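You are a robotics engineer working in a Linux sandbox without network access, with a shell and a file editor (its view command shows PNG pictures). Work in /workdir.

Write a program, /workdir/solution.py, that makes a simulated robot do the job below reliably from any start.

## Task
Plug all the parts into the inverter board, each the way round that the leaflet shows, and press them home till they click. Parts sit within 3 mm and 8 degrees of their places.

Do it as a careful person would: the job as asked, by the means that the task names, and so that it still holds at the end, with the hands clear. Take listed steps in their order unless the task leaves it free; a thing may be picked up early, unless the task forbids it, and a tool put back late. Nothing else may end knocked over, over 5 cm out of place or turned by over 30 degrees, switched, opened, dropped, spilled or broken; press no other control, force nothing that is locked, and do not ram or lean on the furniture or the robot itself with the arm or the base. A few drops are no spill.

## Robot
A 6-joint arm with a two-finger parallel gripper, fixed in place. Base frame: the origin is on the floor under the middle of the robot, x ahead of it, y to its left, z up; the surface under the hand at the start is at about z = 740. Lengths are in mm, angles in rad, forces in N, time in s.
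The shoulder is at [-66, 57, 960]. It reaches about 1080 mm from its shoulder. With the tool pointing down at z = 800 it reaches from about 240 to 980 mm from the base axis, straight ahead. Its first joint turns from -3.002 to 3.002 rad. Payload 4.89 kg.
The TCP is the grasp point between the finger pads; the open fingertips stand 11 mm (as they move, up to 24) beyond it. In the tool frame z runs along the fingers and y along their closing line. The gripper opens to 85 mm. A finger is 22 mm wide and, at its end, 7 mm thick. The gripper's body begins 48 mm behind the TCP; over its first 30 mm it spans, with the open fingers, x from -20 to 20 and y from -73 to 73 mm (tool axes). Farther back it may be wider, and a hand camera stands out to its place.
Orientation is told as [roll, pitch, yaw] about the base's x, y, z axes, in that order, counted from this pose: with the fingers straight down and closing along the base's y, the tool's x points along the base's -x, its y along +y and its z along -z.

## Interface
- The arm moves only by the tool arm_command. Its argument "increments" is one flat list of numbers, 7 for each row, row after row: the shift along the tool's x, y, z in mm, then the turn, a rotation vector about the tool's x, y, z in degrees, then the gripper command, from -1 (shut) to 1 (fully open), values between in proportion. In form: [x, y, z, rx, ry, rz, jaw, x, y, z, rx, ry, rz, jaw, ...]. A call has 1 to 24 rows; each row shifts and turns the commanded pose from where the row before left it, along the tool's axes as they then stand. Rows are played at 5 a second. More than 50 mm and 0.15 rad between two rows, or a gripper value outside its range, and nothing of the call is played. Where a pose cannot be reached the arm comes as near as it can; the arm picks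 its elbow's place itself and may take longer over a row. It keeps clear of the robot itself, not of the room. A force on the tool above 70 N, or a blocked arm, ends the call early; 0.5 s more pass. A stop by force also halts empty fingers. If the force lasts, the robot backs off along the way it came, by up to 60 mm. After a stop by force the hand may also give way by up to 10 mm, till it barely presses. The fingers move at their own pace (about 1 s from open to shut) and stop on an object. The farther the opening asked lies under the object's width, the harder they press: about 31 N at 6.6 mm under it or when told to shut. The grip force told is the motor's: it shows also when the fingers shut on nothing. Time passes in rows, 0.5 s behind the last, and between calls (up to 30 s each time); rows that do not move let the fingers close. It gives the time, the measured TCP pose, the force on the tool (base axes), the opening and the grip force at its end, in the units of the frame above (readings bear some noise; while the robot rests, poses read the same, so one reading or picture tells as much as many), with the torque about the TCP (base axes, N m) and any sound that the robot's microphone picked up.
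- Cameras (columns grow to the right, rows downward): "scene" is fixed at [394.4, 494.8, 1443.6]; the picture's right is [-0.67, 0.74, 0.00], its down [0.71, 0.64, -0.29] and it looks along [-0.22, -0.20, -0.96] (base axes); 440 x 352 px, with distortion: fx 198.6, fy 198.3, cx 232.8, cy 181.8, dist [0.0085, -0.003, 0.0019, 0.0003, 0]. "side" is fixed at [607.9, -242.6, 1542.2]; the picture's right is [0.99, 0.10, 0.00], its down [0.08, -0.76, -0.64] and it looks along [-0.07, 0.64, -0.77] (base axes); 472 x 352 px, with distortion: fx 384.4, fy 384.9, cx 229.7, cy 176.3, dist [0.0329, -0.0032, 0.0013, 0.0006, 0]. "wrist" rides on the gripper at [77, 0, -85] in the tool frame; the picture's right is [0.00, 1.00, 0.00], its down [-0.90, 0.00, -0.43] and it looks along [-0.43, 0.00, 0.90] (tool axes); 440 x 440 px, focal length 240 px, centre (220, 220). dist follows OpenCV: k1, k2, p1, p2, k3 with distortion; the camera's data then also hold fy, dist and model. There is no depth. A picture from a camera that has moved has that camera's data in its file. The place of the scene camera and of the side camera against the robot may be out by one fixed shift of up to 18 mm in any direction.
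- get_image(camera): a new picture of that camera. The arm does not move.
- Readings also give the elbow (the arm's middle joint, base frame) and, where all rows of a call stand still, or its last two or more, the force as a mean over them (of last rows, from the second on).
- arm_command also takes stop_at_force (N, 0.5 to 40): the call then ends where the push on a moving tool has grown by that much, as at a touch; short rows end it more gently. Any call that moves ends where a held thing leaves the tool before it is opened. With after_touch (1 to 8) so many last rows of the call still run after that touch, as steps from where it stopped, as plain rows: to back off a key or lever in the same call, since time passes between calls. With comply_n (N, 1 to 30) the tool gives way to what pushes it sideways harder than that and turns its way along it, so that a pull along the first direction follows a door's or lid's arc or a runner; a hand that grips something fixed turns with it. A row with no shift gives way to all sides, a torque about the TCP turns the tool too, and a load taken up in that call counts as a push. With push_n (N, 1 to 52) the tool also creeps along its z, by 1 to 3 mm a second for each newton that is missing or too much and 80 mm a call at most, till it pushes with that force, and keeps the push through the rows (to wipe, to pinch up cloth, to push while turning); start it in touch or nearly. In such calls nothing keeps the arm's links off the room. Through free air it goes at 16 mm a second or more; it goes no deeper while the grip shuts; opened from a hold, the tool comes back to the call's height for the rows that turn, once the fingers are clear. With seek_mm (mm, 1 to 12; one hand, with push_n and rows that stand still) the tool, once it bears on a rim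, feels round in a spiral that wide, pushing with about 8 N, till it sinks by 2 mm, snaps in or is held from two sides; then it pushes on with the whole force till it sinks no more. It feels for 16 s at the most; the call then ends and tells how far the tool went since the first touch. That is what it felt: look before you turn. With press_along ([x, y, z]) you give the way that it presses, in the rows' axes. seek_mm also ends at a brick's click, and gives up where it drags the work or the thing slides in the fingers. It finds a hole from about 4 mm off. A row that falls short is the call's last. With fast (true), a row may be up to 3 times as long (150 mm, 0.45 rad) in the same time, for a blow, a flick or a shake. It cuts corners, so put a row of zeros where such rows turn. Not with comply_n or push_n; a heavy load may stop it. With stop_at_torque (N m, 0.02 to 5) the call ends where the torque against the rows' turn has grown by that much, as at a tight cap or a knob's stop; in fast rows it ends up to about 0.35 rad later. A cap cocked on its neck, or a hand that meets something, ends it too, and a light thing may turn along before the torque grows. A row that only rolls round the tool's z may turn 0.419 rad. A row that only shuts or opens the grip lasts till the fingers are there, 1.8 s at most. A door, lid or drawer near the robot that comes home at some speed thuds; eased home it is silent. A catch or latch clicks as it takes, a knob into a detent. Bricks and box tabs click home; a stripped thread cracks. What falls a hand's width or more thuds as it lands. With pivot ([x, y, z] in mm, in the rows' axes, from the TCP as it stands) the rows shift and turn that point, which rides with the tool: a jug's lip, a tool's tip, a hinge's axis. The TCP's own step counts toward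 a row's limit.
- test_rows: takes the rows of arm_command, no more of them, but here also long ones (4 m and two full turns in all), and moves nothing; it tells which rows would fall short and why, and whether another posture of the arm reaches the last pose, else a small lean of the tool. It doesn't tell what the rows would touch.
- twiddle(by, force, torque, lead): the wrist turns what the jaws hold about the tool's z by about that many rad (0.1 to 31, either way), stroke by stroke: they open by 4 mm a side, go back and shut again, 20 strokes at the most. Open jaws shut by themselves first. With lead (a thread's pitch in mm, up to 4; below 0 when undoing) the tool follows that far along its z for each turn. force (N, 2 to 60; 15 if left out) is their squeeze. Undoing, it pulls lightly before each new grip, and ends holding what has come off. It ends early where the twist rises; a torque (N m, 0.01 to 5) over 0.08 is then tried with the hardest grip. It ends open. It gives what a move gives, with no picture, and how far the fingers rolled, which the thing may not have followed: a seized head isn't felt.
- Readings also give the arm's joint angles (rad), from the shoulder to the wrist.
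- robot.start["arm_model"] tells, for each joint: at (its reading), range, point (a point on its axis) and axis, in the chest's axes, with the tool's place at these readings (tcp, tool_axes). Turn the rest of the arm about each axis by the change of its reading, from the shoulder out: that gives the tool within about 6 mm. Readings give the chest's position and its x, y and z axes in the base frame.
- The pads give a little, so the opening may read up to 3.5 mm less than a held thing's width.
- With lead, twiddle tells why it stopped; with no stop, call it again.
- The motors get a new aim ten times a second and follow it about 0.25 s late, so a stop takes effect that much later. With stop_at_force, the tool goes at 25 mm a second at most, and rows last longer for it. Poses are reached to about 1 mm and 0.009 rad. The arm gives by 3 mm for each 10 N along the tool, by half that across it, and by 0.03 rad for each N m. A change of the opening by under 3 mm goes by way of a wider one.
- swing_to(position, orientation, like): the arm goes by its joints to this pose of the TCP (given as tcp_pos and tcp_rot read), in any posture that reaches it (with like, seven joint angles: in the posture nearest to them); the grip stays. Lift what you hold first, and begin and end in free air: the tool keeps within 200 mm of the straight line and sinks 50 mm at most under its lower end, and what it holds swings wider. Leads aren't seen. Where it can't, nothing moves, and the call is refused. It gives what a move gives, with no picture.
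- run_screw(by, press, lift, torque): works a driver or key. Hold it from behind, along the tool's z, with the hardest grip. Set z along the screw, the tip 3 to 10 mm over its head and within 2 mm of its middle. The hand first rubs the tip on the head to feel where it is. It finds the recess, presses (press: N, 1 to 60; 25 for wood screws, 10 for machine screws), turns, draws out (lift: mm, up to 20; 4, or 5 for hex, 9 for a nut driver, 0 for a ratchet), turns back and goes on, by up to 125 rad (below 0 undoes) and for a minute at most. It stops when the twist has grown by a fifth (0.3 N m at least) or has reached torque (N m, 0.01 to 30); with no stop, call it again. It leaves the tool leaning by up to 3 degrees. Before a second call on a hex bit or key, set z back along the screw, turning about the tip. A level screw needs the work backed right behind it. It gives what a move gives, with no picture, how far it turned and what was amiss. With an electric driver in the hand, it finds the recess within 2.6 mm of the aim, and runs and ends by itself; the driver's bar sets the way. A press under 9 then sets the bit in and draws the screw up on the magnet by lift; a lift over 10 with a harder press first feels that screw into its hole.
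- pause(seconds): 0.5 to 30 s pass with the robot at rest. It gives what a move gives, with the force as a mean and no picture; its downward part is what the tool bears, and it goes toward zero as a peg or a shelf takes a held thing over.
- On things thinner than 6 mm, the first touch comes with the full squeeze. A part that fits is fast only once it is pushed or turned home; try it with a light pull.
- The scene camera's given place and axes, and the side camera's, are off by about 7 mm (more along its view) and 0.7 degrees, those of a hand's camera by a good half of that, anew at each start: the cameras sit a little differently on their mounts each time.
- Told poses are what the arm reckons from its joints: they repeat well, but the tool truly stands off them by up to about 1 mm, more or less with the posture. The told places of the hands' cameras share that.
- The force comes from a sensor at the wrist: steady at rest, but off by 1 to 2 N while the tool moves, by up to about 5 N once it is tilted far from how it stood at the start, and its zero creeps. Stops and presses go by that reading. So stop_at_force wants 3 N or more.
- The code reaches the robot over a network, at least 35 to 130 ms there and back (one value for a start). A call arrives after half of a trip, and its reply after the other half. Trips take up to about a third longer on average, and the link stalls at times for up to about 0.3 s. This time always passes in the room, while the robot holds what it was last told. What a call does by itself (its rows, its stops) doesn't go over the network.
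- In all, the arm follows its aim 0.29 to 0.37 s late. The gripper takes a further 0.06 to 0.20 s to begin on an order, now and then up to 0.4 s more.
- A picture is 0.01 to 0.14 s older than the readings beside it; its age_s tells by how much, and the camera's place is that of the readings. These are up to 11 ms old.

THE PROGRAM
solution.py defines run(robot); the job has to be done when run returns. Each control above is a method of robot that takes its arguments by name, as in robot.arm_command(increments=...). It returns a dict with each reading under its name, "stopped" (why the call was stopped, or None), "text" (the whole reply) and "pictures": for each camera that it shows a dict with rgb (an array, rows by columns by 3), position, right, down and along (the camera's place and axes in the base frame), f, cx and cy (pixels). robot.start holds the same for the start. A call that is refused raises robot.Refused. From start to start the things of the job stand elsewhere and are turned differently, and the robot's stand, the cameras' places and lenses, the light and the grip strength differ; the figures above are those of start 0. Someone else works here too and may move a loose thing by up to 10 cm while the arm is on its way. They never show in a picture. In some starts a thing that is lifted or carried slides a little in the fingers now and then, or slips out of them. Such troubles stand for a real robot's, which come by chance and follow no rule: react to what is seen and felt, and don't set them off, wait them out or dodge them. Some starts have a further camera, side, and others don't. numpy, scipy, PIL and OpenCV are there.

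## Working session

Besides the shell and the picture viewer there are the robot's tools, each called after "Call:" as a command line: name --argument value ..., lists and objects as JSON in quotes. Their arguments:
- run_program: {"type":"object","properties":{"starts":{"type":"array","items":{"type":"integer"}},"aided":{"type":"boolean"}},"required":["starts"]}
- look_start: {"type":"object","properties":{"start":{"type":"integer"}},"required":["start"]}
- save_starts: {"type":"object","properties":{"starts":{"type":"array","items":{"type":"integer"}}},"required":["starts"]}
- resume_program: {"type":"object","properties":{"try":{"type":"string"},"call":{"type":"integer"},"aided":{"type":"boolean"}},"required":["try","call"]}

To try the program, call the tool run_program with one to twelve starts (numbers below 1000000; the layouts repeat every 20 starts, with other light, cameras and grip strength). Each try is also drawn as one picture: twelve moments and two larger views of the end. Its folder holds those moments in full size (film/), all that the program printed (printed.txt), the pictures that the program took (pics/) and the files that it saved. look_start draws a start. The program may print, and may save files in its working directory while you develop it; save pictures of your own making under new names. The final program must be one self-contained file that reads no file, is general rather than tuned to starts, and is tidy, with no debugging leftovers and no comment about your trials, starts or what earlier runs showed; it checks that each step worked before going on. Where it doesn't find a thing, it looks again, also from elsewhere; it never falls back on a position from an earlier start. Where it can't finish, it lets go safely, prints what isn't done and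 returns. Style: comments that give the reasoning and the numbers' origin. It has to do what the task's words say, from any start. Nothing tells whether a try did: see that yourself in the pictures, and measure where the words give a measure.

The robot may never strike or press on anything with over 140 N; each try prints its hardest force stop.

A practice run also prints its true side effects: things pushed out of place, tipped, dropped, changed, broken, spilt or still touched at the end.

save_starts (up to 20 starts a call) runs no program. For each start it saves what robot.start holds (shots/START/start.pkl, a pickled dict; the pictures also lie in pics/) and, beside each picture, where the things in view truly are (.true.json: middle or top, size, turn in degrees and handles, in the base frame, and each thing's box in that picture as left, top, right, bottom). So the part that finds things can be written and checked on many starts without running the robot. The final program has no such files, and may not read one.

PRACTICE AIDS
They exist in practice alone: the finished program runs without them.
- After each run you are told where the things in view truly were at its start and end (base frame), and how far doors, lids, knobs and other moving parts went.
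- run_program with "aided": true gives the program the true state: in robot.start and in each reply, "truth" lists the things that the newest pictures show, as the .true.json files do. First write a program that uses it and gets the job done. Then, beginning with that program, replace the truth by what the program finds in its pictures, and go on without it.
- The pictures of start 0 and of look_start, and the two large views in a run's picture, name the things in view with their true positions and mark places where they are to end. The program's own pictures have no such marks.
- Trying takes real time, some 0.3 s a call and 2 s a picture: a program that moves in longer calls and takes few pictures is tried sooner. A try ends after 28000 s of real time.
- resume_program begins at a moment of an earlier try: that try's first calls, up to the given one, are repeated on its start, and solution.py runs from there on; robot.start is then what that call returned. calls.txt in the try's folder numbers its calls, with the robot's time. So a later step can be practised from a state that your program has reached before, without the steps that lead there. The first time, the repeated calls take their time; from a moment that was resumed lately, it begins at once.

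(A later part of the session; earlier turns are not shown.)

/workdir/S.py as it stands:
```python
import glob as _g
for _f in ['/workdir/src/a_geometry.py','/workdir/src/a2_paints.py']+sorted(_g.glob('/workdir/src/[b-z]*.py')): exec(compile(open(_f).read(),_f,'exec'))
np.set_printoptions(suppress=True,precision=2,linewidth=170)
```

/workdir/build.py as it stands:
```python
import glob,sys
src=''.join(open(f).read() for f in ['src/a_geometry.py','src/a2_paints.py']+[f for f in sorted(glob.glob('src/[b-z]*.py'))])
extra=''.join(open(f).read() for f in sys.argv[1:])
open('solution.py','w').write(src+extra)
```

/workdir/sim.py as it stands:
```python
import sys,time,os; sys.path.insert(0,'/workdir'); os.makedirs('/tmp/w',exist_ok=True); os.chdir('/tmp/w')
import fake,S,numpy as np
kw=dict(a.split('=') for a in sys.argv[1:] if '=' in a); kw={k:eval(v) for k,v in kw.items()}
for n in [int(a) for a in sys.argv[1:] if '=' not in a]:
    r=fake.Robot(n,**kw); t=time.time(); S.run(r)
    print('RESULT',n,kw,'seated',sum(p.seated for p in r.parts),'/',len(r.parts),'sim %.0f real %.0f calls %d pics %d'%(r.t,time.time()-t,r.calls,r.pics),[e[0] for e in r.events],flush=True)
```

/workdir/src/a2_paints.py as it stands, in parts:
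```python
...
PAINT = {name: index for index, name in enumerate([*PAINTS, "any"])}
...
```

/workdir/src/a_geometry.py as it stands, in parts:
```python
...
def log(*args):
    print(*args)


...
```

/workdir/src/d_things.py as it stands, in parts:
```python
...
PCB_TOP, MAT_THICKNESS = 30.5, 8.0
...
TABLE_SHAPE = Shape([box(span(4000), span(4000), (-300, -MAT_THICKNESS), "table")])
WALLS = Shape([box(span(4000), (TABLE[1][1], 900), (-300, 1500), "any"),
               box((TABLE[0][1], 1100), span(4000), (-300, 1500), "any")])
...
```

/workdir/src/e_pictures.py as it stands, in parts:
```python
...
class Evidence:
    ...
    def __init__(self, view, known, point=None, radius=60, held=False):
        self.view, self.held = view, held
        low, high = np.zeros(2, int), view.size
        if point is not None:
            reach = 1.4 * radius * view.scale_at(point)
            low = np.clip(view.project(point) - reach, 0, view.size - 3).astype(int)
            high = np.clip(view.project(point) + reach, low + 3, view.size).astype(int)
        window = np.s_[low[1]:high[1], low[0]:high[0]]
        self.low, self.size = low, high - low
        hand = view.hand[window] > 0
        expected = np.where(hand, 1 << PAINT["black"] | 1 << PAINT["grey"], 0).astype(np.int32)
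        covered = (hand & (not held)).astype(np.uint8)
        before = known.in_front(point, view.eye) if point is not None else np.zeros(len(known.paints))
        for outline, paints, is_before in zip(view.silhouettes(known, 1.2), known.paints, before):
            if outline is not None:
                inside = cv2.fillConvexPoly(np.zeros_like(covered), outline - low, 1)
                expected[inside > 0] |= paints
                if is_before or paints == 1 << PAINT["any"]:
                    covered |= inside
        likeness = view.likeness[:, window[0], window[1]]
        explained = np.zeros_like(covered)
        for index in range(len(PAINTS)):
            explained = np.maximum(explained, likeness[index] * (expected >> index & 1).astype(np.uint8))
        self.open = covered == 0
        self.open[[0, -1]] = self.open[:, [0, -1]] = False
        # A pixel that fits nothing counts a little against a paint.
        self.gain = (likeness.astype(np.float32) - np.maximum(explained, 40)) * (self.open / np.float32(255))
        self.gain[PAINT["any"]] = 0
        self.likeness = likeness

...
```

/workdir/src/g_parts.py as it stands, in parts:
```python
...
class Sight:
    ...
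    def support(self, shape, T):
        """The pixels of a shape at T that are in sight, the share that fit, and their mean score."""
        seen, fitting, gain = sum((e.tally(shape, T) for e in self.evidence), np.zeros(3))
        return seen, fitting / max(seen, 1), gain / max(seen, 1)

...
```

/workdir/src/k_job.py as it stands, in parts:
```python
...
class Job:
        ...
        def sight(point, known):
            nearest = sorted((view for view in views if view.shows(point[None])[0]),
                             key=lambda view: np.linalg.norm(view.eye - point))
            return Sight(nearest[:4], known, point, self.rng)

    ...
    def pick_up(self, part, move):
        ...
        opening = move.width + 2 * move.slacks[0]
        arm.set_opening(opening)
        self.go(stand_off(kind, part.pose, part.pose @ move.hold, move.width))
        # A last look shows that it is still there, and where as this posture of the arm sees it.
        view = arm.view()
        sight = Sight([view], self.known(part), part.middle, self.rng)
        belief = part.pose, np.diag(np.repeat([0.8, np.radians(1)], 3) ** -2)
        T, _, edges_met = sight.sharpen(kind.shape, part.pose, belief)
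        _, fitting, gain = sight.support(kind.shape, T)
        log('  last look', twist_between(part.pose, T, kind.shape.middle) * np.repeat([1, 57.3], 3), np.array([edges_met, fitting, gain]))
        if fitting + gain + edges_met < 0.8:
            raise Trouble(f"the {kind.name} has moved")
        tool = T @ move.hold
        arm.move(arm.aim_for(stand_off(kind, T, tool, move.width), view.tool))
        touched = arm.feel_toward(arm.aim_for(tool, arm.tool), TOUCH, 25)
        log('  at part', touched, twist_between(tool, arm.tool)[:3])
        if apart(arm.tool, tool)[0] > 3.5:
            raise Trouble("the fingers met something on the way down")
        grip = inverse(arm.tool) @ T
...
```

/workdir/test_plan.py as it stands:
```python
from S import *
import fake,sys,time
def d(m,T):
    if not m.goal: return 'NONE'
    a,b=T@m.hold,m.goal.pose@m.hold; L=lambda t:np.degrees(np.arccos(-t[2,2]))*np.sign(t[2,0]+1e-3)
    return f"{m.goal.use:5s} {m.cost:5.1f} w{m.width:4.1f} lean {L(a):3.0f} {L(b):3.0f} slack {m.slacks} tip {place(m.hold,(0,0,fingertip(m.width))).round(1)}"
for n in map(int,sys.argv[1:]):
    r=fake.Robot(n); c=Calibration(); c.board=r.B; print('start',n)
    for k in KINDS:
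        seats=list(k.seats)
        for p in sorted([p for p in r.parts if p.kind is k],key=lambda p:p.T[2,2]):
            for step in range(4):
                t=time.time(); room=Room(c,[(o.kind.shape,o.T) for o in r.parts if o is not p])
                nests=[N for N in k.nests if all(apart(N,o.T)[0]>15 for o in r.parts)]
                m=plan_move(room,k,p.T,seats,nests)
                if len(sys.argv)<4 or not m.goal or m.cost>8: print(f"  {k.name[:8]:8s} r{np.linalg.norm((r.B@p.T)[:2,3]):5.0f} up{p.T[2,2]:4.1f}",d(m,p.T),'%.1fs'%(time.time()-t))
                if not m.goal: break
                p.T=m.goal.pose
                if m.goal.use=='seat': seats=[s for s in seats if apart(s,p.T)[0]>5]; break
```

```bash
cd /workdir; grep -n -A14 "^ring choke" /tmp/s0.txt | head -50 | cut -c1-200
```

```text
121:ring choke 320
122-  fit 1 [247 195 11.5] [-0.00 -1.00 0.00] dbt,lead,str [0.76 499 2.69]
123-  fit 2 [248 194 9.9] [0.01 -1.00 -0.01] dbt,lead,str [0.20 830 2.66]
124-  fit 3 [247 194 9.8] [0.00 -1.00 -0.01] dbt,lead,str [0.18 987 2.65]
125-  plan floor [-190 -57.7 9.8] 15.4 37.0 [6.0 6.0] lean [15.0 15.0]
126-  last look [-0.19 0.20 0.72 -0.14 0.07 0.11] [0.96 0.95 0.79]
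127-  at part False [-0.14 0.19 -0.04]
128-  width 35.70167160034704 37.0 [0.00 0.00 0.00]
129-    held [0.79 -0.01 -0.11 0.22 0.08 -0.02] slid [0.86 -0.01 -0.17 0.20 0.23 -0.01] [0.87 3712 0.87 3708 0.01] [4643 0.96 0.80]
130:ring choke 355
131-  fit 1 [-190 -75.2 11.0] [-0.01 -1.00 0.00] dbt,lead,str [0.84 480 2.62]
132-  fit 2 [-190 -74.5 10.0] [0.00 -1.00 -0.00] dbt,lead,str [0.19 613 2.65]
133-  fit 3 [-190 -74.5 10.0] [-0.01 1.00 -0.00] dbt,lead,str [0.15 1228 2.62]
134-  plan seat [95.0 55.0 39.0] 7.6 37.0 [6.0 6.0] lean [45.0 45.0]
135-  last look [0.00 0.00 0.00 0.00 0.00 0.00] [0.00 0.00 0.00]
136:ring choke: the ring choke has moved; looking again.
137:ring choke 369
138-  fit 1 [-190 -75.3 11.3] [-0.01 1.00 -0.00] dbt,lead,str [0.79 437 2.62]
139-  fit 2 [-190 -74.5 10.0] [0.01 1.00 -0.00] dbt,lead,str [0.23 639 2.63]
140-  fit 3 [-190 -74.5 10.0] [0.01 1.00 -0.00] dbt,lead,str [0.17 1091 2.62]
141-  plan seat [95.0 55.0 39.0] 7.6 37.0 [6.0 6.0] lean [45.0 45.0]
142-  last look [0.00 0.00 0.00 0.00 0.00 0.00] [0.00 0.00 0.00]
143:ring choke: the ring choke has moved; looking again.
144:ring choke 385
145-  fit 1 [-191 -75.3 11.4] [0.01 1.00 0.00] dbt,lead,str [0.74 391 2.58]
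146-  fit 2 [-190 -74.5 10.1] [0.00 1.00 -0.02] dbt,lead,str [0.20 1117 2.59]
147-  fit 3 [-190 -74.5 9.9] [-0.00 1.00 -0.01] dbt,lead,str [0.16 1542 2.62]
148-  plan seat [95.0 55.0 39.0] 7.6 37.0 [6.0 6.0] lean [45.0 45.0]
149-  last look [0.00 0.00 0.00 0.00 0.00 0.00] [0.00 0.00 0.00]
150:ring choke: the ring choke has moved; looking again.
151:ring choke 398
152-  fit 1 [-189 -75.2 11.3] [-0.01 1.00 0.00] dbt,lead,str [0.76 384 2.56]
153-  fit 2 [-190 -74.5 10.1] [0.01 -1.00 -0.00] dbt,lead,str [0.20 770 2.62]
154-  fit 3 [-190 -74.5 10.0] [0.00 -1.00 -0.01] dbt,lead,str [0.15 1442 2.58]
155-  plan seat [95.0 55.0 39.0] 7.6 37.0 [6.0 6.0] lean [45.0 45.0]
156-  last look [0.00 0.00 0.00 0.00 0.00 0.00] [0.00 0.00 0.00]
157:ring choke: the ring choke has moved; looking again.
158:ring choke 414
159-  fit 1 [-191 -75.1 11.2] [0.01 1.00 0.00] dbt,lead,str [0.63 435 2.62]
160-  fit 2 [-190 -74.5 10.0] [-0.00 -1.00 -0.01] dbt,lead,str [0.20 1086 2.61]
161-  fit 3 [-190 -74.5 9.9] [0.00 -1.00 -0.01] dbt,lead,str [0.17 1473 2.60]
162-  plan seat [95.0 55.0 39.0] 7.6 37.0 [6.0 6.0] lean [45.0 45.0]
163-  last look [0.00 0.00 0.00 0.00 0.00 0.00] [0.00 0.00 0.00]
164:ring choke: the ring choke has moved; looking again.
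165:ring choke 433
166-  fit 1 [-190 -75.3 11.2] [0.01 -1.00 -0.00] dbt,lead,str [0.78 363 2.62]
167-  fit 2 [-190 -74.6 10.1] [0.02 -1.00 -0.00] dbt,lead,str [0.21 464 2.66]
168-  fit 3 [-190 -74.6 10.1] [0.01 -1.00 -0.00] dbt,lead,str [0.15 1278 2.62]
169-  plan seat [95.0 55.0 39.0] 7.6 37.0 [6.0 6.0] lean [45.0 45.0]
170-  last look [0.00 0.00 0.00 0.00 0.00 0.00] [0.00 0.00 0.00]
```

```bash
cd /workdir; cat > sub.py <<'E'
def sub(f,a,b,n=1):
    f='/workdir/src/'+f+'.py'; s=open(f).read(); assert s.count(a)>=1,(f,a); open(f,'w').write(s.replace(a,b) if n==0 else s.replace(a,b,n))
E
python3 - <<'E'
from sub import sub
sub('d_things','(-300, 1500), "any")','(-MAT_THICKNESS, 1500), "any")',0)
sub('e_pictures','if is_before or paints == 1 << PAINT["any"]:','if is_before or (paints == 1 << PAINT["any"] and not held):')
sub('k_job','''        _, fitting, gain = sight.support(kind.shape, T)
''','''        seen, fitting, gain = sight.support(kind.shape, T)
''')
sub('k_job','if fitting + gain + edges_met < 0.8:','if seen > 150 and fitting + gain + edges_met < 0.8:')
E
export OMP_NUM_THREADS=1; (timeout 560 python3 sim.py 0 > /tmp/s0.txt 2>&1 &  timeout 560 python3 sim.py 4 > /tmp/s4.txt 2>&1; wait); grep -h "RESULT\|again\|sim\]\|plan \(floor\|nest\)\|Error" /tmp/s0.txt /tmp/s4.txt; python3 build.py
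```

```text
  plan floor [-190 -57.7 9.8] 15.2 37.0 [6.0 6.0] lean [1.00 0.00]
  plan floor [-190 -69.8 4.3] 16.3 28.8 [6.0 6.0] lean [0.00 0.00]
RESULT 0 {} seated 15 / 15 sim 686 real 80 calls 327 pics 118 []
  plan floor [-110 182 14.9] 12.6 30.0 [6.0 6.0] lean [4.0 0.00]
capacitor: the capacitor is not where it was; looking again.
  plan floor [-115 165 4.3] 15.7 28.8 [6.0 6.0] lean [0.00 0.00]
      [sim] fell fuse [14.0 10.0]
fuse: there is no way to grip the fuse; looking again.
  plan floor [-115 165 4.3] 25.1 28.8 [6.0 6.0] lean [31.0 60.0]
      [sim] COLLISION load
      [sim] COLLISION load
fuse: the arm did not get there (force); looking again.
      [sim] COLLISION load
RESULT 4 {} seated 15 / 15 sim 827 real 158 calls 397 pics 152 ['fell', 'COLLISION', 'COLLISION', 'COLLISION']
```

Call:
run_program --starts '[0,1]'

```text
start 0: the program ran to its end; ended at 1179 s after 626 calls; force stops 0; side effects: none; picture: runs/012_start0/film.png
truly, at the start (base frame, mm): gate driver card middle [555.0, 555.0, 771.0], turned -45.0 degrees; gate driver card middle [505.0, 604.0, 771.0], turned -45.0 degrees; gate driver card middle [838.0, 272.0, 771.0], turned -45.0 degrees; gate driver card middle [887.0, 223.0, 771.0], turned -45.0 degrees; round capacitor middle [255.0, 595.0, 763.0], turned 130.0 degrees; round capacitor middle [428.0, 436.0, 771.0], turned -130.0 degrees; round capacitor middle [614.0, 551.0, 771.0], turned -11.0 degrees; ring choke middle [927.0, 294.0, 757.0], turned 3.0 degrees; current sensor middle [744.0, 103.0, 755.0], turned -104.0 degrees; control card middle [749.0, 169.0, 774.0], turned -45.0 degrees; black relay middle [710.0, 140.0, 765.0], turned 50.0 degrees; yellow fuse middle [515.0, 269.0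, 752.0], turned 102.0 degrees; yellow fuse middle [358.0, 659.0, 744.0], turned 101.0 degrees; orange terminal block middle [341.0, 454.0, 763.0], turned -135.0 degrees; green terminal block middle [786.0, 378.0, 763.0], turned -136.0 degrees
truly, at the end (base frame, mm): gate driver card middle [605.0, 355.0, 802.0], turned -45.0 degrees; gate driver card middle [640.0, 320.0, 802.0], turned -45.0 degrees; gate driver card middle [671.0, 352.0, 802.0], turned -45.0 degrees; gate driver card middle [636.0, 387.0, 802.0], turned -45.0 degrees; round capacitor middle [557.0, 406.0, 803.0], turned -45.0 degrees; round capacitor middle [590.0, 440.0, 803.0], turned -45.0 degrees; round capacitor middle [524.0, 373.0, 803.0], turned -45.0 degrees; ring choke middle [721.0, 304.0, 805.0], turned 135.0 degrees; current sensor middle [688.0, 271.0, 798.0], turned -45.0 degrees; control card middle [595.0, 306.0, 805.0], turned -45.0 degrees; black relay middle [660.0, 236.0, 798.0], turned -45.0 degrees; yellow fuse middle [536.0, 316.0, 797.0], turned 135.0 degrees; yellow fuse middle [567.0, 284.0, 797.0], turned 135.0 degrees; orange terminal block middle [485.0, 361.0, 795.0], turned -45.0 degrees; green terminal block middle [604.0, 243.0, 796.0], turned -45.0 degrees; inverter main board middle [615.0, 332.0, 770.0], turned -45.0 degrees
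0] lean [27.0 60.0]
  last look [0.04 0.24 -0.54 -0.93 0.15 0.01] [0.86 0.88 0.70]
  at part False [-0.04 0.49 0.09]
  width 28.9 28.8 [0.28 -0.14 0.00]
    held [-0.12 0.03 -0.17 -0.14 -0.27 -0.23] slid [0.35 0.02 -0.70 -0.10 -0.42 -0.29] [0.66 1369 0.65 1397 0.01] [1975 0.89 0.69]
    held [-0.15 0.03 0.17 -0.12 0.19 -0.09] slid [-0.32 0.09 0.71 -0.01 -0.63 -0.03] [0.76 1323 0.64 1343 -0.10] [1924 0.86 0.69]
  lined up shift [-0.13 0.45 0.30] off [-0.08 -1.48 -1.69 -0.06 -0.11 -0.31] aim-tool [0.34 1.01 1.07]
  before push [-0.00 1.33 15.7 0.06 -0.14 -0.23]
  pushed 19.0 True [0.12 1.04 0.14 0.51 -0.34 -0.12] [0.78 -2.33 0.40]
green terminal block 1080
  fit 1 [87.8 153 15.0] [-0.00 -0.03 1.00] dbt,lead,str [1.24 0.27 2.50]
  fit 2 [87.8 153 14.8] [-0.00 -0.01 1.00] dbt,lead,str [0.21 192 2.41]
  fit 3 [87.9 153 14.7] [-0.01 -0.00 1.00] dbt,lead,str [0.15 404 2.44]
  plan seat [55.0 -72.0 41.0] 4.0 16.7 [6.0 6.0] lean [0.00 0.00]
  last look [0.10 0.12 0.12 -0.67 -0.23 0.30] [0.86 0.97 0.79]
  at part False [0.11 0.27 -0.57]
  width 17.0 16.7 [-0.50 0.92 0.20]
    held [0.01 0.06 1.81 0.12 2.42 -0.10] slid [0.06 0.02 1.88 0.14 2.82 -0.03] [0.74 1251 0.70 1237 -0.05] [2590 0.92 0.48]
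    held [-0.26 -0.09 0.50 0.12 0.36 0.04] slid [0.34 -0.09 -0.56 0.17 -2.92 -0.10] [0.79 524 0.77 548 0.03] [2570 0.92 0.20]
  lined up shift [0.14 0.54 0.10] off [0.77 0.32 -0.78 -0.17 0.61 -0.08] aim-tool [-0.82 -0.99 0.18]
  before push [-0.28 0.04 11.5 -0.10 0.16 -0.07]
  pushed 19.0 True [-0.27 0.93 -0.58 0.19 0.16 0.06] [1.20 1.63 1.00]
orange terminal block 1131
  fit 1 [-280 -108 14.2] [0.01 -0.01 1.00] dbt,lead,str [1.36 0.37 2.54]
  fit 2 [-280 -108 14.3] [-0.01 0.00 1.00] dbt,lead,str [0.18 123 2.42]
  fit 3 [-280 -108 14.4] [-0.00 0.01 1.00] dbt,lead,str [0.14 253 2.42]
  plan seat [-112 -73.0 41.0] 4.3 20.2 [6.0 6.0] lean [0.00 0.00]
  last look [-0.04 0.16 -0.25 -0.15 0.13 -0.02] [0.93 0.94 0.77]
  at part False [0.44 0.96 -0.43]
  width 20.4 20.2 [-0.28 -0.00 0.50]
    held [-0.55 0.09 0.72 0.12 0.89 -0.08] slid [-0.81 0.10 1.10 0.16 1.02 -0.08] [0.86 1447 0.87 1438 -0.00] [2113 0.85 0.68]
    held [0.14 0.11 0.20 0.04 1.94 0.03] slid [-0.12 0.08 0.61 0.04 2.26 0.02] [0.79 901 0.76 904 -0.03] [1976 0.81 0.46]
  lined up shift [0.23 0.16 0.19] off [1.36 0.26 0.23 1.84 -0.09 -0.07] aim-tool [-1.42 -0.13 -0.62]
  before push [-0.86 0.23 11.3 -0.06 -0.06 -0.09]
  pushed 19.0 True [0.07 0.88 -1.40 -0.06 -0.06 -0.09] [-0.07 0.49 1.10]
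All parts are plugged in. 1179

start 1: the program ran to its end; ended at 2227 s after 1326 calls; force stops 0; side effects: none; picture: runs/012_start1/film.png
truly, at the start (base frame, mm): gate driver card middle [626.0, 555.0, 771.0], turned -45.0 degrees; gate driver card middle [576.0, 604.0, 771.0], turned -45.0 degrees; gate driver card middle [908.0, 272.0, 771.0], turned -45.0 degrees; gate driver card middle [958.0, 223.0, 771.0], turned -45.0 degrees; round capacitor middle [852.0, 432.0, 771.0], turned 72.0 degrees; round capacitor middle [603.0, 651.0, 771.0], turned 0.0 degrees; round capacitor middle [398.0, 655.0, 763.0], turned 165.0 degrees; ring choke middle [1047.0, 247.0, 757.0], turned 18.0 degrees; current sensor middle [793.0, 441.0, 755.0], turned 24.0 degrees; control card middle [820.0, 169.0, 774.0], turned -45.0 degrees; black relay middle [745.0, 121.0, 765.0], turned 89.0 degrees; yellow fuse middle [369.0, 561.0, 752.0], turned 164.0 degrees; yellow fuse middle [695.0, 553.0, 752.0], turned 92.0 degrees; orange terminal block middle [512.0, 400.0, 763.0], turned -90.0 degrees; green terminal block middle [990.0, 304.0, 763.0], turned -142.0 degrees
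truly, at the end (base frame, mm): gate driver card middle [707.0, 387.0, 802.0], turned -45.0 degrees; gate driver card middle [386.0, 455.0, 760.0], turned -48.0 degrees; gate driver card middle [742.0, 352.0, 802.0], turned -45.0 degrees; gate driver card middle [675.0, 355.0, 802.0], turned -45.0 degrees; round capacitor middle [594.0, 373.0, 803.0], turned -45.0 degrees; round capacitor middle [661.0, 440.0, 803.0], turned -45.0 degrees; round capacitor middle [627.0, 406.0, 804.0], turned -45.0 degrees; ring choke middle [1048.0, 247.0, 757.0], turned 18.0 degrees; current sensor middle [759.0, 271.0, 798.0], turned -45.0 degrees; control card middle [666.0, 307.0, 805.0], turned -45.0 degrees; black relay middle [731.0, 236.0, 798.0], turned -45.0 degrees; yellow fuse middle [638.0, 284.0, 797.0], turned 135.0 degrees; yellow fuse middle [606.0, 316.0, 797.0], turned 135.0 degrees; orange terminal block middle [556.0, 360.0, 795.0], turned -45.0 degrees; green terminal block middle [675.0, 243.0, 795.0], turned -45.0 degrees; inverter main board middle [686.0, 332.0, 770.0], turned -45.0 degrees
1694 0.89 0.70]
    held [0.12 -0.03 -0.25 -0.12 -0.04 -0.13] slid [1.27 -0.05 -1.28 -0.26 -1.31 -0.05] [0.56 1173 0.56 1242 0.06] [1704 0.86 0.69]
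  lined up shift [0.25 1.10 -0.21] off [-1.00 -2.95 0.46 -0.11 -0.49 -0.03] aim-tool [0.87 1.66 -0.04]
    held [0.08 0.00 -0.14 -0.10 -0.03 -0.02] slid [4.1 -0.46 -5.5 -0.45 0.75 -0.27] [0.58 1192 0.61 1164 0.00] [1709 0.87 0.70]
  lined up shift [0.20 0.84 -0.56] off [-1.36 -1.85 0.57 -0.24 -0.07 -0.11] aim-tool [1.44 1.95 -0.16]
  before push [0.86 0.55 14.9 -0.15 -0.05 -0.13]
  pushed 19.0 True [0.83 0.71 1.21 0.53 -0.33 -0.11] [-0.35 2.19 1.80]
green terminal block 2122
  fit 1 [235 194 13.8] [0.00 0.06 1.00] dbt,lead,str [1.15 30.0 2.24]
  fit 2 [235 195 13.8] [-0.01 0.02 1.00] dbt,lead,str [0.27 96.1 2.27]
  fit 3 [235 195 13.9] [-0.00 0.00 1.00] dbt,lead,str [0.23 241 2.29]
  plan seat [55.0 -72.0 41.0] 4.2 16.7 [6.0 6.0] lean [15.0 15.0]
  last look [-0.39 0.27 0.21 -0.60 0.03 -0.23] [0.88 0.92 0.72]
  at part False [0.11 0.85 -0.12]
  width 17.0 16.7 [0.35 -0.50 0.50]
    held [0.20 -0.17 0.56 -0.51 0.74 0.42] slid [1.46 -0.25 -0.69 -0.44 0.57 0.41] [0.60 737 0.69 734 0.08] [2033 0.91 0.36]
    held [0.39 -0.04 -0.16 -0.23 -0.57 0.29] slid [0.96 -0.07 -1.10 -0.31 -0.75 0.28] [0.78 499 0.76 500 -0.02] [2040 0.92 0.24]
  lined up shift [-0.74 0.51 0.22] off [0.48 -0.74 -0.45 0.34 -0.61 -0.25] aim-tool [0.01 0.32 0.48]
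  before push [0.23 0.29 11.3 0.30 -0.17 0.16]
  pushed 19.0 True [0.16 1.00 -0.58 0.24 -0.06 -0.28] [-0.71 -1.13 0.80]
orange terminal block 2176
  fit 1 [-171 -74.2 23.1] [0.01 0.04 -1.00] dbt,lead,str [1.58 41.0 2.20]
  fit 2 [-171 -74.5 15.3] [0.00 0.03 1.00] dbt,lead,str [0.27 68.6 2.18]
  fit 3 [-170 -73.9 14.2] [-0.02 0.02 1.00] dbt,lead,str [0.20 130 2.07]
  plan seat [-112 -73.0 41.0] 4.3 20.2 [6.0 6.0] lean [2.00 0.00]
  last look [-0.11 -0.31 0.22 -0.67 -0.01 -0.57] [0.92 0.79 0.56]
  at part False [-0.17 -0.21 -0.29]
  width 20.4 20.2 [-0.21 -0.49 -0.70]
    held [-0.38 -0.01 0.87 -0.14 -1.88 0.11] slid [-0.57 -0.01 1.10 -0.14 -2.06 0.11] [0.90 1134 0.91 1189 0.06] [1826 0.78 0.62]
    held [0.15 0.05 0.37 -0.09 2.08 0.11] slid [0.42 0.04 0.16 -0.09 2.60 0.12] [0.79 712 0.79 707 0.00] [1740 0.85 0.41]
  lined up shift [-0.02 1.05 0.01] off [-0.15 -0.72 -0.67 2.00 0.03 -0.16] aim-tool [0.17 0.02 0.30]
  before push [-0.34 -0.55 11.3 -0.05 0.16 -0.25]
  pushed 19.0 True [0.75 0.65 -1.36 0.53 -0.24 -0.19] [0.35 -0.07 0.80]
Not plugged in: 2 x gate driver card, 1 x ring choke 2227
```

```bash
cd /workdir; grep -n "again\|clearing\|seek\|touched\|no stop\|pressed\|denied\|gone\|plan [nf]" runs/012_start0/printed.txt | cut -c1-330; echo; head -150 runs/012_start1/printed.txt | grep -v "fit [12] " | cut -c1-260
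```

```text
19:gate driver card: the gate driver card is not where it was; looking again.
24:  denied
40:  denied
43:gate driver card: the gate driver card is not where it was; looking again.
45:  gone orange terminal block [-280 -108 15.1]
49:  denied
125:capacitor: the capacitor has slid, and the fingers no longer fit beside it; looking again.
172:  denied
190:  plan floor [-190 -64.6 6.7] 15.0 29.8 [4.0 6.0] lean [1.00 0.00]
223:  denied
244:relay: the arm did not get there (stopped in row 13: the held thing left the tool; the commanded pose is now the measured one); looking again.
263:  plan floor [-190 -69.8 4.3] 16.7 28.8 [6.0 6.0] lean [3.0 0.00]
285:  plan floor [-210 -69.8 4.3] 22.7 28.8 [2.50 6.0] lean [48.0 45.0]

board [0.79 0.71 0.67 0.73] [686 331 746] [-0.18 -0.01 -5.5 -0.48 -0.05 0.06]
  found gate driver card [200 115 22.1] [0.02 0.05 1.00] [1.67 0.82 0.34 0.51]
  found gate driver card [-270 116 23.1] [-0.02 0.06 1.00] [1.57 0.76 0.28 0.53]
  found gate driver card [274 114 25.2] [0.99 0.08 -0.12] [1.47 0.73 0.28 0.46]
  found gate driver card [-194 115 27.9] [0.99 0.15 -0.08] [1.16 0.72 0.12 0.32]
  found current sensor [-1.00 153 5.4] [0.04 0.99 -0.10] [2.45 0.91 0.73 0.81]
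  found ring choke [315 195 8.5] [-0.03 1.00 -0.04] [2.00 0.81 0.57 0.62]
  found control card [210 -20.5 26.1] [0.01 0.07 1.00] [1.84 0.82 0.47 0.54]
  found fuse [-149 162 5.5] [0.00 -1.00 0.06] [2.26 0.92 0.67 0.67]
  found fuse [-385 -61.7 5.1] [-0.02 0.99 0.10] [1.71 0.78 0.50 0.42]
  found green terminal block [235 194 21.9] [0.02 -0.01 -1.00] [1.93 0.82 0.62 0.48]
  found orange terminal block [-170 -74.5 25.1] [-0.01 -0.03 -1.00] [1.39 0.52 0.33 0.54]
  found capacitor [47.0 188 22.6] [-0.00 -0.03 1.00] [2.07 0.91 0.55 0.62]
  found capacitor [-284 168 24.6] [0.02 0.03 1.00] [1.90 0.87 0.37 0.66]
  found capacitor [-431 25.2 14.4] [-0.01 0.01 1.00] [1.67 0.70 0.51 0.46]
  found relay [191 -108 18.5] [-0.02 -0.02 1.00] [2.06 0.87 0.47 0.72]
gate driver card 57
gate driver card: the gate driver card is not where it was; looking again.
gate driver card 79
  gone orange terminal block [-170 -74.5 25.1]
  found gate driver card [269 114 22.3] [0.02 0.05 1.00] [1.78 0.84 0.41 0.54]
  found orange terminal block [-170 -76.1 17.1] [0.99 0.06 -0.15] [1.64 0.69 0.53 0.42]
  denied
  fit 3 [-205 115 26.0] [-1.00 0.04 0.06] dbt,lead,str [0.27 74.7 1.27]
  fit 4 [-200 115 22.5] [0.01 0.04 1.00] dbt,lead,str [0.18 147 1.86]
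  plan seat [-24.0 58.0 41.0] 4.2 11.0 [6.0 6.0] lean [14.0 15.0]
  last look [-0.11 0.11 -0.28 -0.11 -0.15 -0.07] [0.86 0.84 0.21]
  at part False [0.24 0.38 0.36]
  width 10.4 11.0 [-0.42 -0.85 0.50]
    held [0.12 0.22 0.06 -0.33 -0.70 0.14] slid [-1.83 0.07 4.6 -0.56 4.4 0.60] [0.53 65.9 0.64 123 0.30] [1107 0.80 0.11]
    held [0.02 -0.18 -0.22 -0.16 -0.26 0.44] slid [-2.15 -0.07 2.94 -0.12 -5.0 0.59] [0.66 120 0.69 121 0.03] [1111 0.83 0.11]
  lined up shift [-0.76 0.45 0.33] off [0.78 -1.21 -0.69 -0.08 -0.09 -0.53] aim-tool [-0.04 0.47 0.59]
  before push [-0.10 -0.31 11.5 -0.03 -0.13 -0.10]
  no stop [-0.08 -3.9 14.4]
  pushed 19.0 False [0.52 0.51 -4.4 0.13 0.10 -0.53] [-0.99 -1.56 3.00]
gate driver card 170
  fit 3 [-29.8 64.0 59.0] [0.99 -0.02 0.10] dbt,lead,str [0.31 379 1.20]
  plan seat [-24.0 58.0 41.0] 5.5 11.0 [6.0 6.0] lean [39.0 45.0]
  last look [0.06 -0.43 -0.11 0.21 0.00 0.19] [0.30 0.31 -0.46]
gate driver card: the gate driver card has moved; looking again.
gate driver card 191
  denied
  denied
  denied
  fit 3 [-25.4 53.2 54.5] [0.07 -0.01 1.00] dbt,lead,str [0.22 147 1.39]
  pressed True [1.91 2.24 -0.27]
gate driver card 229
  fit 3 [199 114 21.7] [0.02 0.04 1.00] dbt,lead,str [0.25 78.7 1.85]
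  fit 4 [199 114 22.0] [-0.02 0.04 1.00] dbt,lead,str [0.21 324 1.90]
  plan seat [26.0 58.0 41.0] 4.3 11.0 [6.0 6.0] lean [3.0 0.00]
  last look [0.26 0.61 -0.12 -0.21 0.15 -0.66] [0.79 0.85 0.32]
  at part False [-0.25 -0.13 0.66]
  width 10.7 11.0 [-0.42 0.00 -0.00]
    held [-0.48 0.13 0.10 -0.06 0.02 -0.02] slid [-1.30 -0.00 5.3 -0.08 11.2 0.23] [0.50 117 0.64 169 0.31] [1131 0.80 0.15]
    held [0.06 0.20 -0.20 -0.19 0.10 0.03] slid [5.6 0.32 1.19 -0.32 24.3 -0.24] [0.54 215 0.50 245 0.06] [1105 0.75 0.19]
  lined up shift [-0.93 0.43 0.14] off [-0.28 -0.38 0.41 0.30 0.24 0.27] aim-tool [0.94 0.32 -0.36]
  before push [0.10 0.37 10.6 -0.17 0.16 0.13]
  no stop [-3.5 0.27 15.2]
  pushed 19.0 False [-0.63 0.49 -2.40 0.28 0.51 0.16] [0.28 1.13 0.60]
gate driver card 276
  fit 3 [17.0 63.4 61.1] [0.97 0.00 0.25] dbt,lead,str [0.29 249 1.16]
  plan seat [26.0 58.0 41.0] 5.2 11.0 [6.0 6.0] lean [31.0 45.0]
  last look [0.02 -0.39 -0.08 0.42 0.06 0.05] [0.21 0.39 -0.20]
gate driver card: the gate driver card has moved; looking again.
gate driver card 295
  denied
  fit 3 [22.2 53.0 57.5] [0.20 -0.01 0.98] dbt,lead,str [0.19 157 1.68]
  plan seat [26.0 58.0 41.0] 4.1 11.0 [6.0 6.0] lean [4.0 15.0]
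  last look [-0.37 -0.26 -0.20 -0.48 -0.30 0.86] [0.41 0.79 -0.02]
  at part False [-0.86 0.32 -0.06]
  width 11.1 11.0 [-1.34 2.33 -0.30]
    held [0.53 0.27 0.36 -0.37 -1.12 0.32] slid [-4.5 0.15 10.4 -0.38 8.6 0.08] [0.59 125 0.49 179 0.08] [1165 0.78 0.11]
    held [0.15 -0.13 0.71 0.55 -1.49 -0.65] slid [-4.3 -0.16 8.0 -0.25 -2.12 0.23] [0.52 56.3 0.65 135 0.40] [998 0.85 0.14]
  lined up shift [-0.84 0.22 0.40] off [2.53 0.19 -9.8 0.46 -2.30 -0.36] aim-tool [0.84 -0.31 0.52]
    held [0.21 -0.01 -0.00 -0.23 0.47 0.02] slid [0.37 -0.01 -0.29 -0.21 0.54 -0.01] [0.62 168 0.64 180 0.06] [1013 0.89 0.17]
  lined up shift [-0.82 0.09 0.30] off [-1.06 -0.52 -0.49 0.12 0.49 -0.03] aim-tool [0.73 0.60 0.67]
  before push [-0.13 1.05 10.9 0.20 0.55 -0.09]
  no stop [0.28 -1.99 9.8]
  pushed 19.0 True [1.84 0.68 -6.4 0.31 0.03 -0.24] [-1.42 -0.99 3.2]
gate driver card 339
  fit 3 [269 114 21.5] [-0.00 0.05 1.00] dbt,lead,str [0.20 192 1.87]
  plan seat [-24.0 13.0 41.0] 4.3 11.0 [6.0 6.0] lean [15.0 15.0]
  last look [-0.18 0.88 -0.06 -0.45 -0.19 0.15] [0.92 0.96 0.37]
  at part False [-0.08 0.54 0.27]
  width 10.7 11.0 [0.21 0.78 -0.50]
    held [0.46 0.15 0.13 0.08 -0.50 -0.08] slid [-1.87 -0.05 1.46 0.29 -4.6 -0.11] [0.46 275 0.44 295 0.05] [1070 0.89 0.26]
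    held [0.05 -0.12 -0.04 -0.09 -0.77 -0.20] slid [-0.10 -0.09 2.85 -0.02 -3.8 0.10] [0.35 147 0.43 184 0.20] [1015 0.85 0.18]
  lined up shift [-0.06 0.56 0.63] off [-0.19 -1.58 -4.3 0.09 3.7 0.26] aim-tool [0.10 1.20 0.96]
    held [0.12 -0.06 0.06 0.30 0.73 -0.05] slid [-2.25 -0.38 4.0 -0.21 4.2 0.06] [0.43 211 0.45 132 -0.24] [1029 0.82 0.21]
  lined up shift [0.06 0.56 0.60] off [-0.34 -0.78 -0.73 0.32 -0.96 0.42] aim-tool [0.67 0.96 0.78]
  before push [1.01 0.63 11.2 0.16 0.19 0.37]
  no stop [-2.97 -1.14 13.9]
  pushed 19.0 False [0.13 0.98 -3.6 0.65 0.31 0.53] [-0.14 3.8 2.30]
gate driver card 381
gate driver card: the gate driver card is not where it was; looking again.
gate driver card 385
  gone gate driver card [-271 115 21.9]
  gone fuse [-385 -61.7 5.1]
  found gate driver card [-17.8 9.9 51.6] [0.98 0.03 0.18] [1.72 0.80 0.19 0.73]
  found gate driver card [-269 116 22.6] [0.06 0.09 0.99] [1.57 0.76 0.27 0.54]
  found fuse [-385 -62.5 5.3] [-0.02 -1.00 0.05] [2.12 0.85 0.58 0.68]
gate driver card: the gate driver card is not where it was; looking again.
gate driver card 403
gate driver card: there is nowhere to look from; looking again.
gate driver card 420
  found gate driver card [-29.9 18.8 44.5] [-0.04 0.27 0.96] [1.56 0.74 0.17 0.65]
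  denied
gate driver card: the gate driver card is not where it was; looking again.
gate driver card 472
  gone capacitor [-431 25.2 14.4]
  found gate driver card [-20.2 7.9 59.4] [1.00 0.06 -0.06] [2.02 0.87 0.66 0.49]
  gone control card [210 -20.5 26.1]
  gone gate driver card [-20.2 7.9 59.4]
  found capacitor [-431 24.6 14.2] [-0.01 0.00 1.00] [2.10 0.80 0.62 0.69]
  found control card [201 -30.0 19.5] [0.00 -0.10 -1.00] [1.52 0.74 0.47 0.31]
  gone control card [201 -30.0 19.5]
  found control card [206 -16.4 19.2] [-0.03 0.11 0.99] [1.95 0.87 0.25 0.83]
  fit 3 [-270 116 22.0] [0.01 0.05 1.00] dbt,lead,str [0.25 262 1.97]
  plan seat [-24.0 13.0 41.0] 4.2 11.0 [6.0 6.0] lean [15.0 15.0]
  last look [-0.22 0.22 -0.25 -0.10 -0.12 0.25] [0.88 0.84 0.16]
  at part False [0.10 0.46 -0.02]
```

View /workdir/runs/012_start0/film.png

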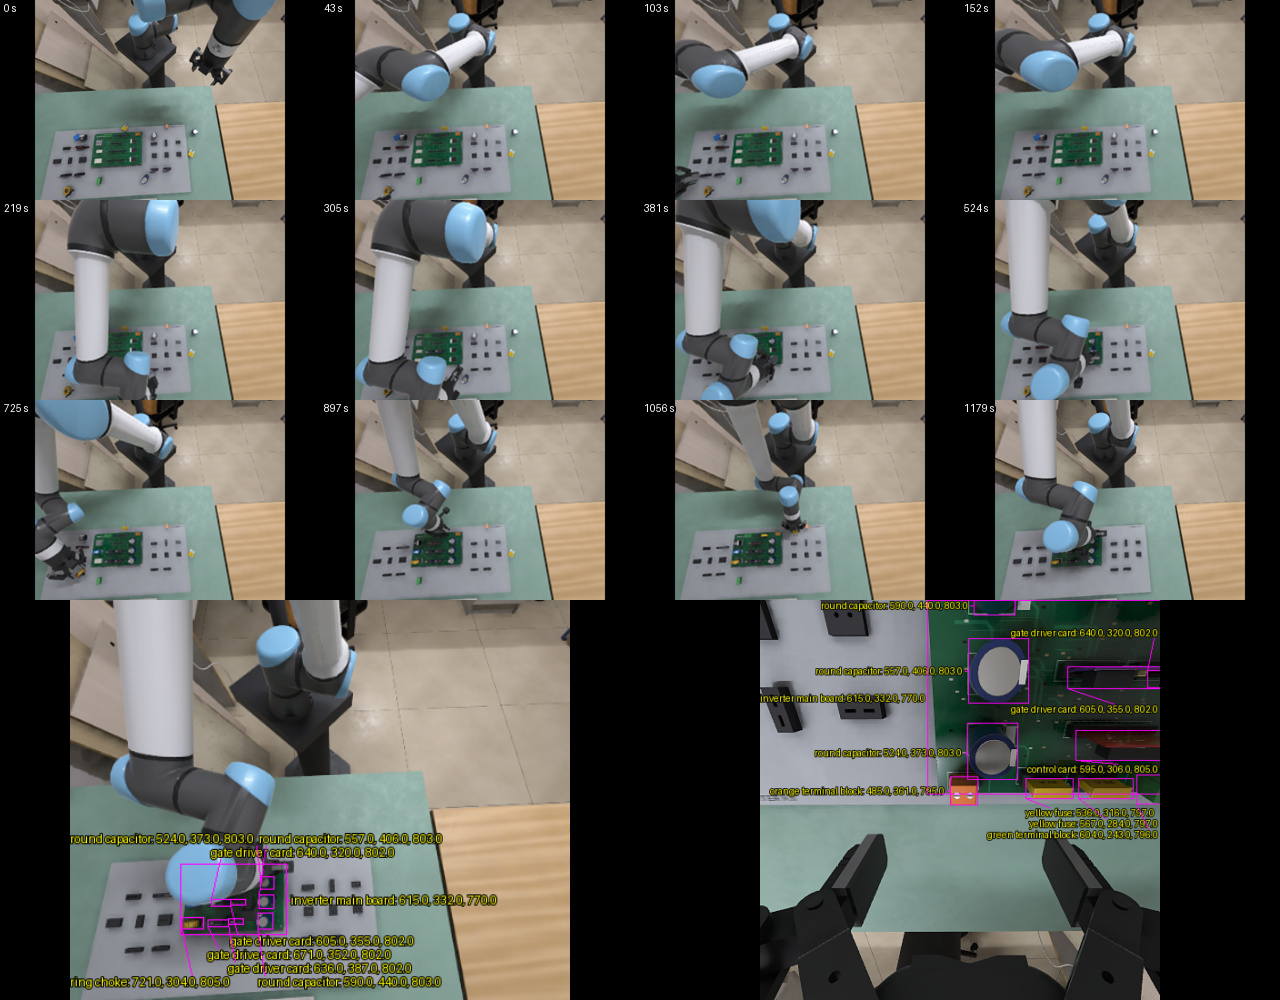

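```bash
cd /workdir; sed -n 1,6p runs/012_start1/calls.txt | cut -c1-250; ls runs/012_start1/pics | wc -l; ls runs/012_start1/pics | head -8; cat runs/012_start1/pics/$(ls runs/012_start1/pics | grep json | sed -n 8p); echo; grep -n "ring choke" runs/012_start1/printed.txt | head -8; ls -la --time-style=full-iso runs/012_start1/ | head; sed -n 95,128p runs/012_start0/printed.txt | cut -c1-220
```

```text
1 4.3 s arm_command
2 4.3 s get_image
3 10.2 s arm_command
4 10.3 s get_image
5 15.8 s arm_command
6 18.9 s arm_command
944
000_scene.json
000_scene.png
000_side.json
000_side.png
000_wrist.json
000_wrist.png
002_wrist.json
002_wrist.png
{"position": [709.2, 452.5, 992.0], "right": [0.8448, 0.2354, -0.4805], "down": [0.5284, -0.5083, 0.68], "along": [-0.0841, -0.8284, -0.5538], "f": 240.3, "cx": 220.0, "cy": 220.0, "age_s": 0.041}
7:  found ring choke [315 195 8.5] [-0.03 1.00 -0.04] [2.00 0.81 0.57 0.62]
434:ring choke 1669
438:ring choke: there is no way to grip the ring choke; looking again.
439:ring choke 1689
443:ring choke: there is no way to grip the ring choke; looking again.
444:ring choke 1702
448:ring choke: there is no way to grip the ring choke; looking again.
449:ring choke 1718
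total 1456
drwxr-xr-x  4 agent agent    4096 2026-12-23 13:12:56.228332423 +0000 .
drwxr-xr-x 21 agent agent    4096 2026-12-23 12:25:14.880195632 +0000 ..
-rw-r--r--  1 agent agent   31753 1970-01-01 00:00:00.000000000 +0000 calls.txt
drwxr-xr-x  2 agent agent    4096 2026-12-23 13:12:56.132332418 +0000 film
-rw-r--r--  1 agent agent 1247344 1970-01-01 00:00:00.000000000 +0000 film.png
drwxr-xr-x  2 agent agent   36864 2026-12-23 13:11:31.877423873 +0000 pics
-rw-r--r--  1 agent agent   39148 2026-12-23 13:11:50.792745289 +0000 printed.txt
-rw-r--r--  1 agent agent  108479 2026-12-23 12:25:14.305636105 +0000 solution.py
  width 30.0 30.0 [-0.35 -0.35 0.40]
    held [0.12 0.08 0.48 0.27 0.54 0.15] slid [0.11 0.08 0.50 0.27 0.52 0.22] [0.71 1731 0.71 1734 -0.00] [5171 0.85 0.33]
    held [0.23 0.04 -0.24 -0.12 -0.28 0.64] slid [0.41 0.06 -0.45 -0.18 -0.36 0.88] [0.62 1385 0.63 1398 0.02] [5188 0.75 0.27]
  lined up shift [0.17 0.06 -0.15] off [0.46 -0.27 -0.16 -0.24 -0.16 -0.74] aim-tool [-0.66 0.28 0.60]
  before push [-0.01 0.13 8.9 -0.19 -0.16 0.01]
  pushed 19.0 True [-0.30 0.82 0.11 0.09 -0.03 0.04] [-0.78 0.21 1.70]
capacitor 343
  fit 1 [-205 -58.7 22.4] [-0.00 0.01 1.00] dbt,lead,str [0.67 113 2.44]
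  fit 2 [-206 -59.0 22.2] [0.01 0.00 1.00] dbt,lead,str [0.23 1051 2.39]
  fit 3 [-206 -59.1 22.4] [0.01 0.00 1.00] dbt,lead,str [0.19 1332 2.39]
  plan seat [-94.0 58.0 38.0] 4.3 30.0 [6.0 6.0] lean [15.0 15.0]
  last look [-0.11 0.26 0.28 0.17 -0.24 0.12] [0.84 0.90 0.56]
  at part False [-0.83 -0.47 -0.02]
  width 29.6 30.0 [-0.57 -0.57 0.10]
    held [0.12 0.22 1.12 -0.49 0.98 -0.28] slid [0.06 0.24 1.32 -0.42 0.89 -0.53] [0.69 2223 0.69 2205 -0.01] [5094 0.93 0.44]
    held [-0.18 0.01 0.26 0.01 -0.13 -0.47] slid [0.22 0.02 -0.27 0.05 -0.67 -0.62] [0.70 1850 0.73 1964 0.09] [5057 0.89 0.37]
  lined up shift [0.10 -0.03 0.23] off [0.73 -0.01 -0.56 0.14 0.22 0.31] aim-tool [-0.92 0.16 0.04]
  before push [-0.71 -0.08 9.3 0.20 0.19 0.37]
  pushed 19.0 True [-0.11 0.58 -1.35 0.41 0.04 0.17] [-0.35 0.49 0.70]
capacitor 388
  fit 1 [-440 -69.4 14.2] [-0.01 -0.01 1.00] dbt,lead,str [0.67 137 2.39]
  fit 2 [-441 -69.1 14.1] [-0.01 -0.01 1.00] dbt,lead,str [0.21 1394 2.46]
  fit 3 [-441 -69.1 14.2] [-0.00 -0.01 1.00] dbt,lead,str [0.19 1789 2.45]
  plan seat [-94.0 11.0 38.0] 4.3 30.0 [6.0 6.0] lean [14.0 15.0]
  last look [-0.28 -0.24 0.25 -0.08 0.49 -0.20] [0.87 0.88 0.71]
  at part False [0.21 -0.36 0.91]
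  width 29.6 30.0 [-0.00 0.14 0.40]
    held [0.09 0.21 0.46 -0.37 0.30 1.51] slid [0.24 0.21 0.26 -0.37 -0.19 1.38] [0.80 726 0.75 797 0.04] [5035 0.79 0.14]
    held [-0.06 0.05 0.08 0.08 0.04 -0.05] slid [-5.3 0.07 1.50 -2.12 -9.1 5.5] [0.78 230 0.74 445 0.68] [4307 0.78 0.10]
  lined up shift [0.25 0.24 0.07] off [-3.1 -6.7 -2.42 -8.4 3.8 -5.7] aim-tool [-0.64 -0.24 -0.22]
capacitor: the capacitor has slid, and the fingers no longer fit beside it; looking again.
    held [-0.00 0.08 0.00 -0.15 0.20 -0.10] slid [-0.43 0.00 0.54 1.99 -0.07 -4.6] [0.70 2181 0.65 2308 0.01] [4318 0.81 0.51]
    held [0.16 -0.08 0.36 0.07 0.83 0.21] slid [0.44 -0.09 0.39 2.45 1.44 -5.2] [0.68 1964 0.68 2071 0.06] [4340 0.86 0.45]
  lined up shift [-0.04 -0.07 -0.05] off [0.23 -0.06 -0.44 0.61 0.05 -0.28] aim-tool [-0.28 0.51 0.22]
```

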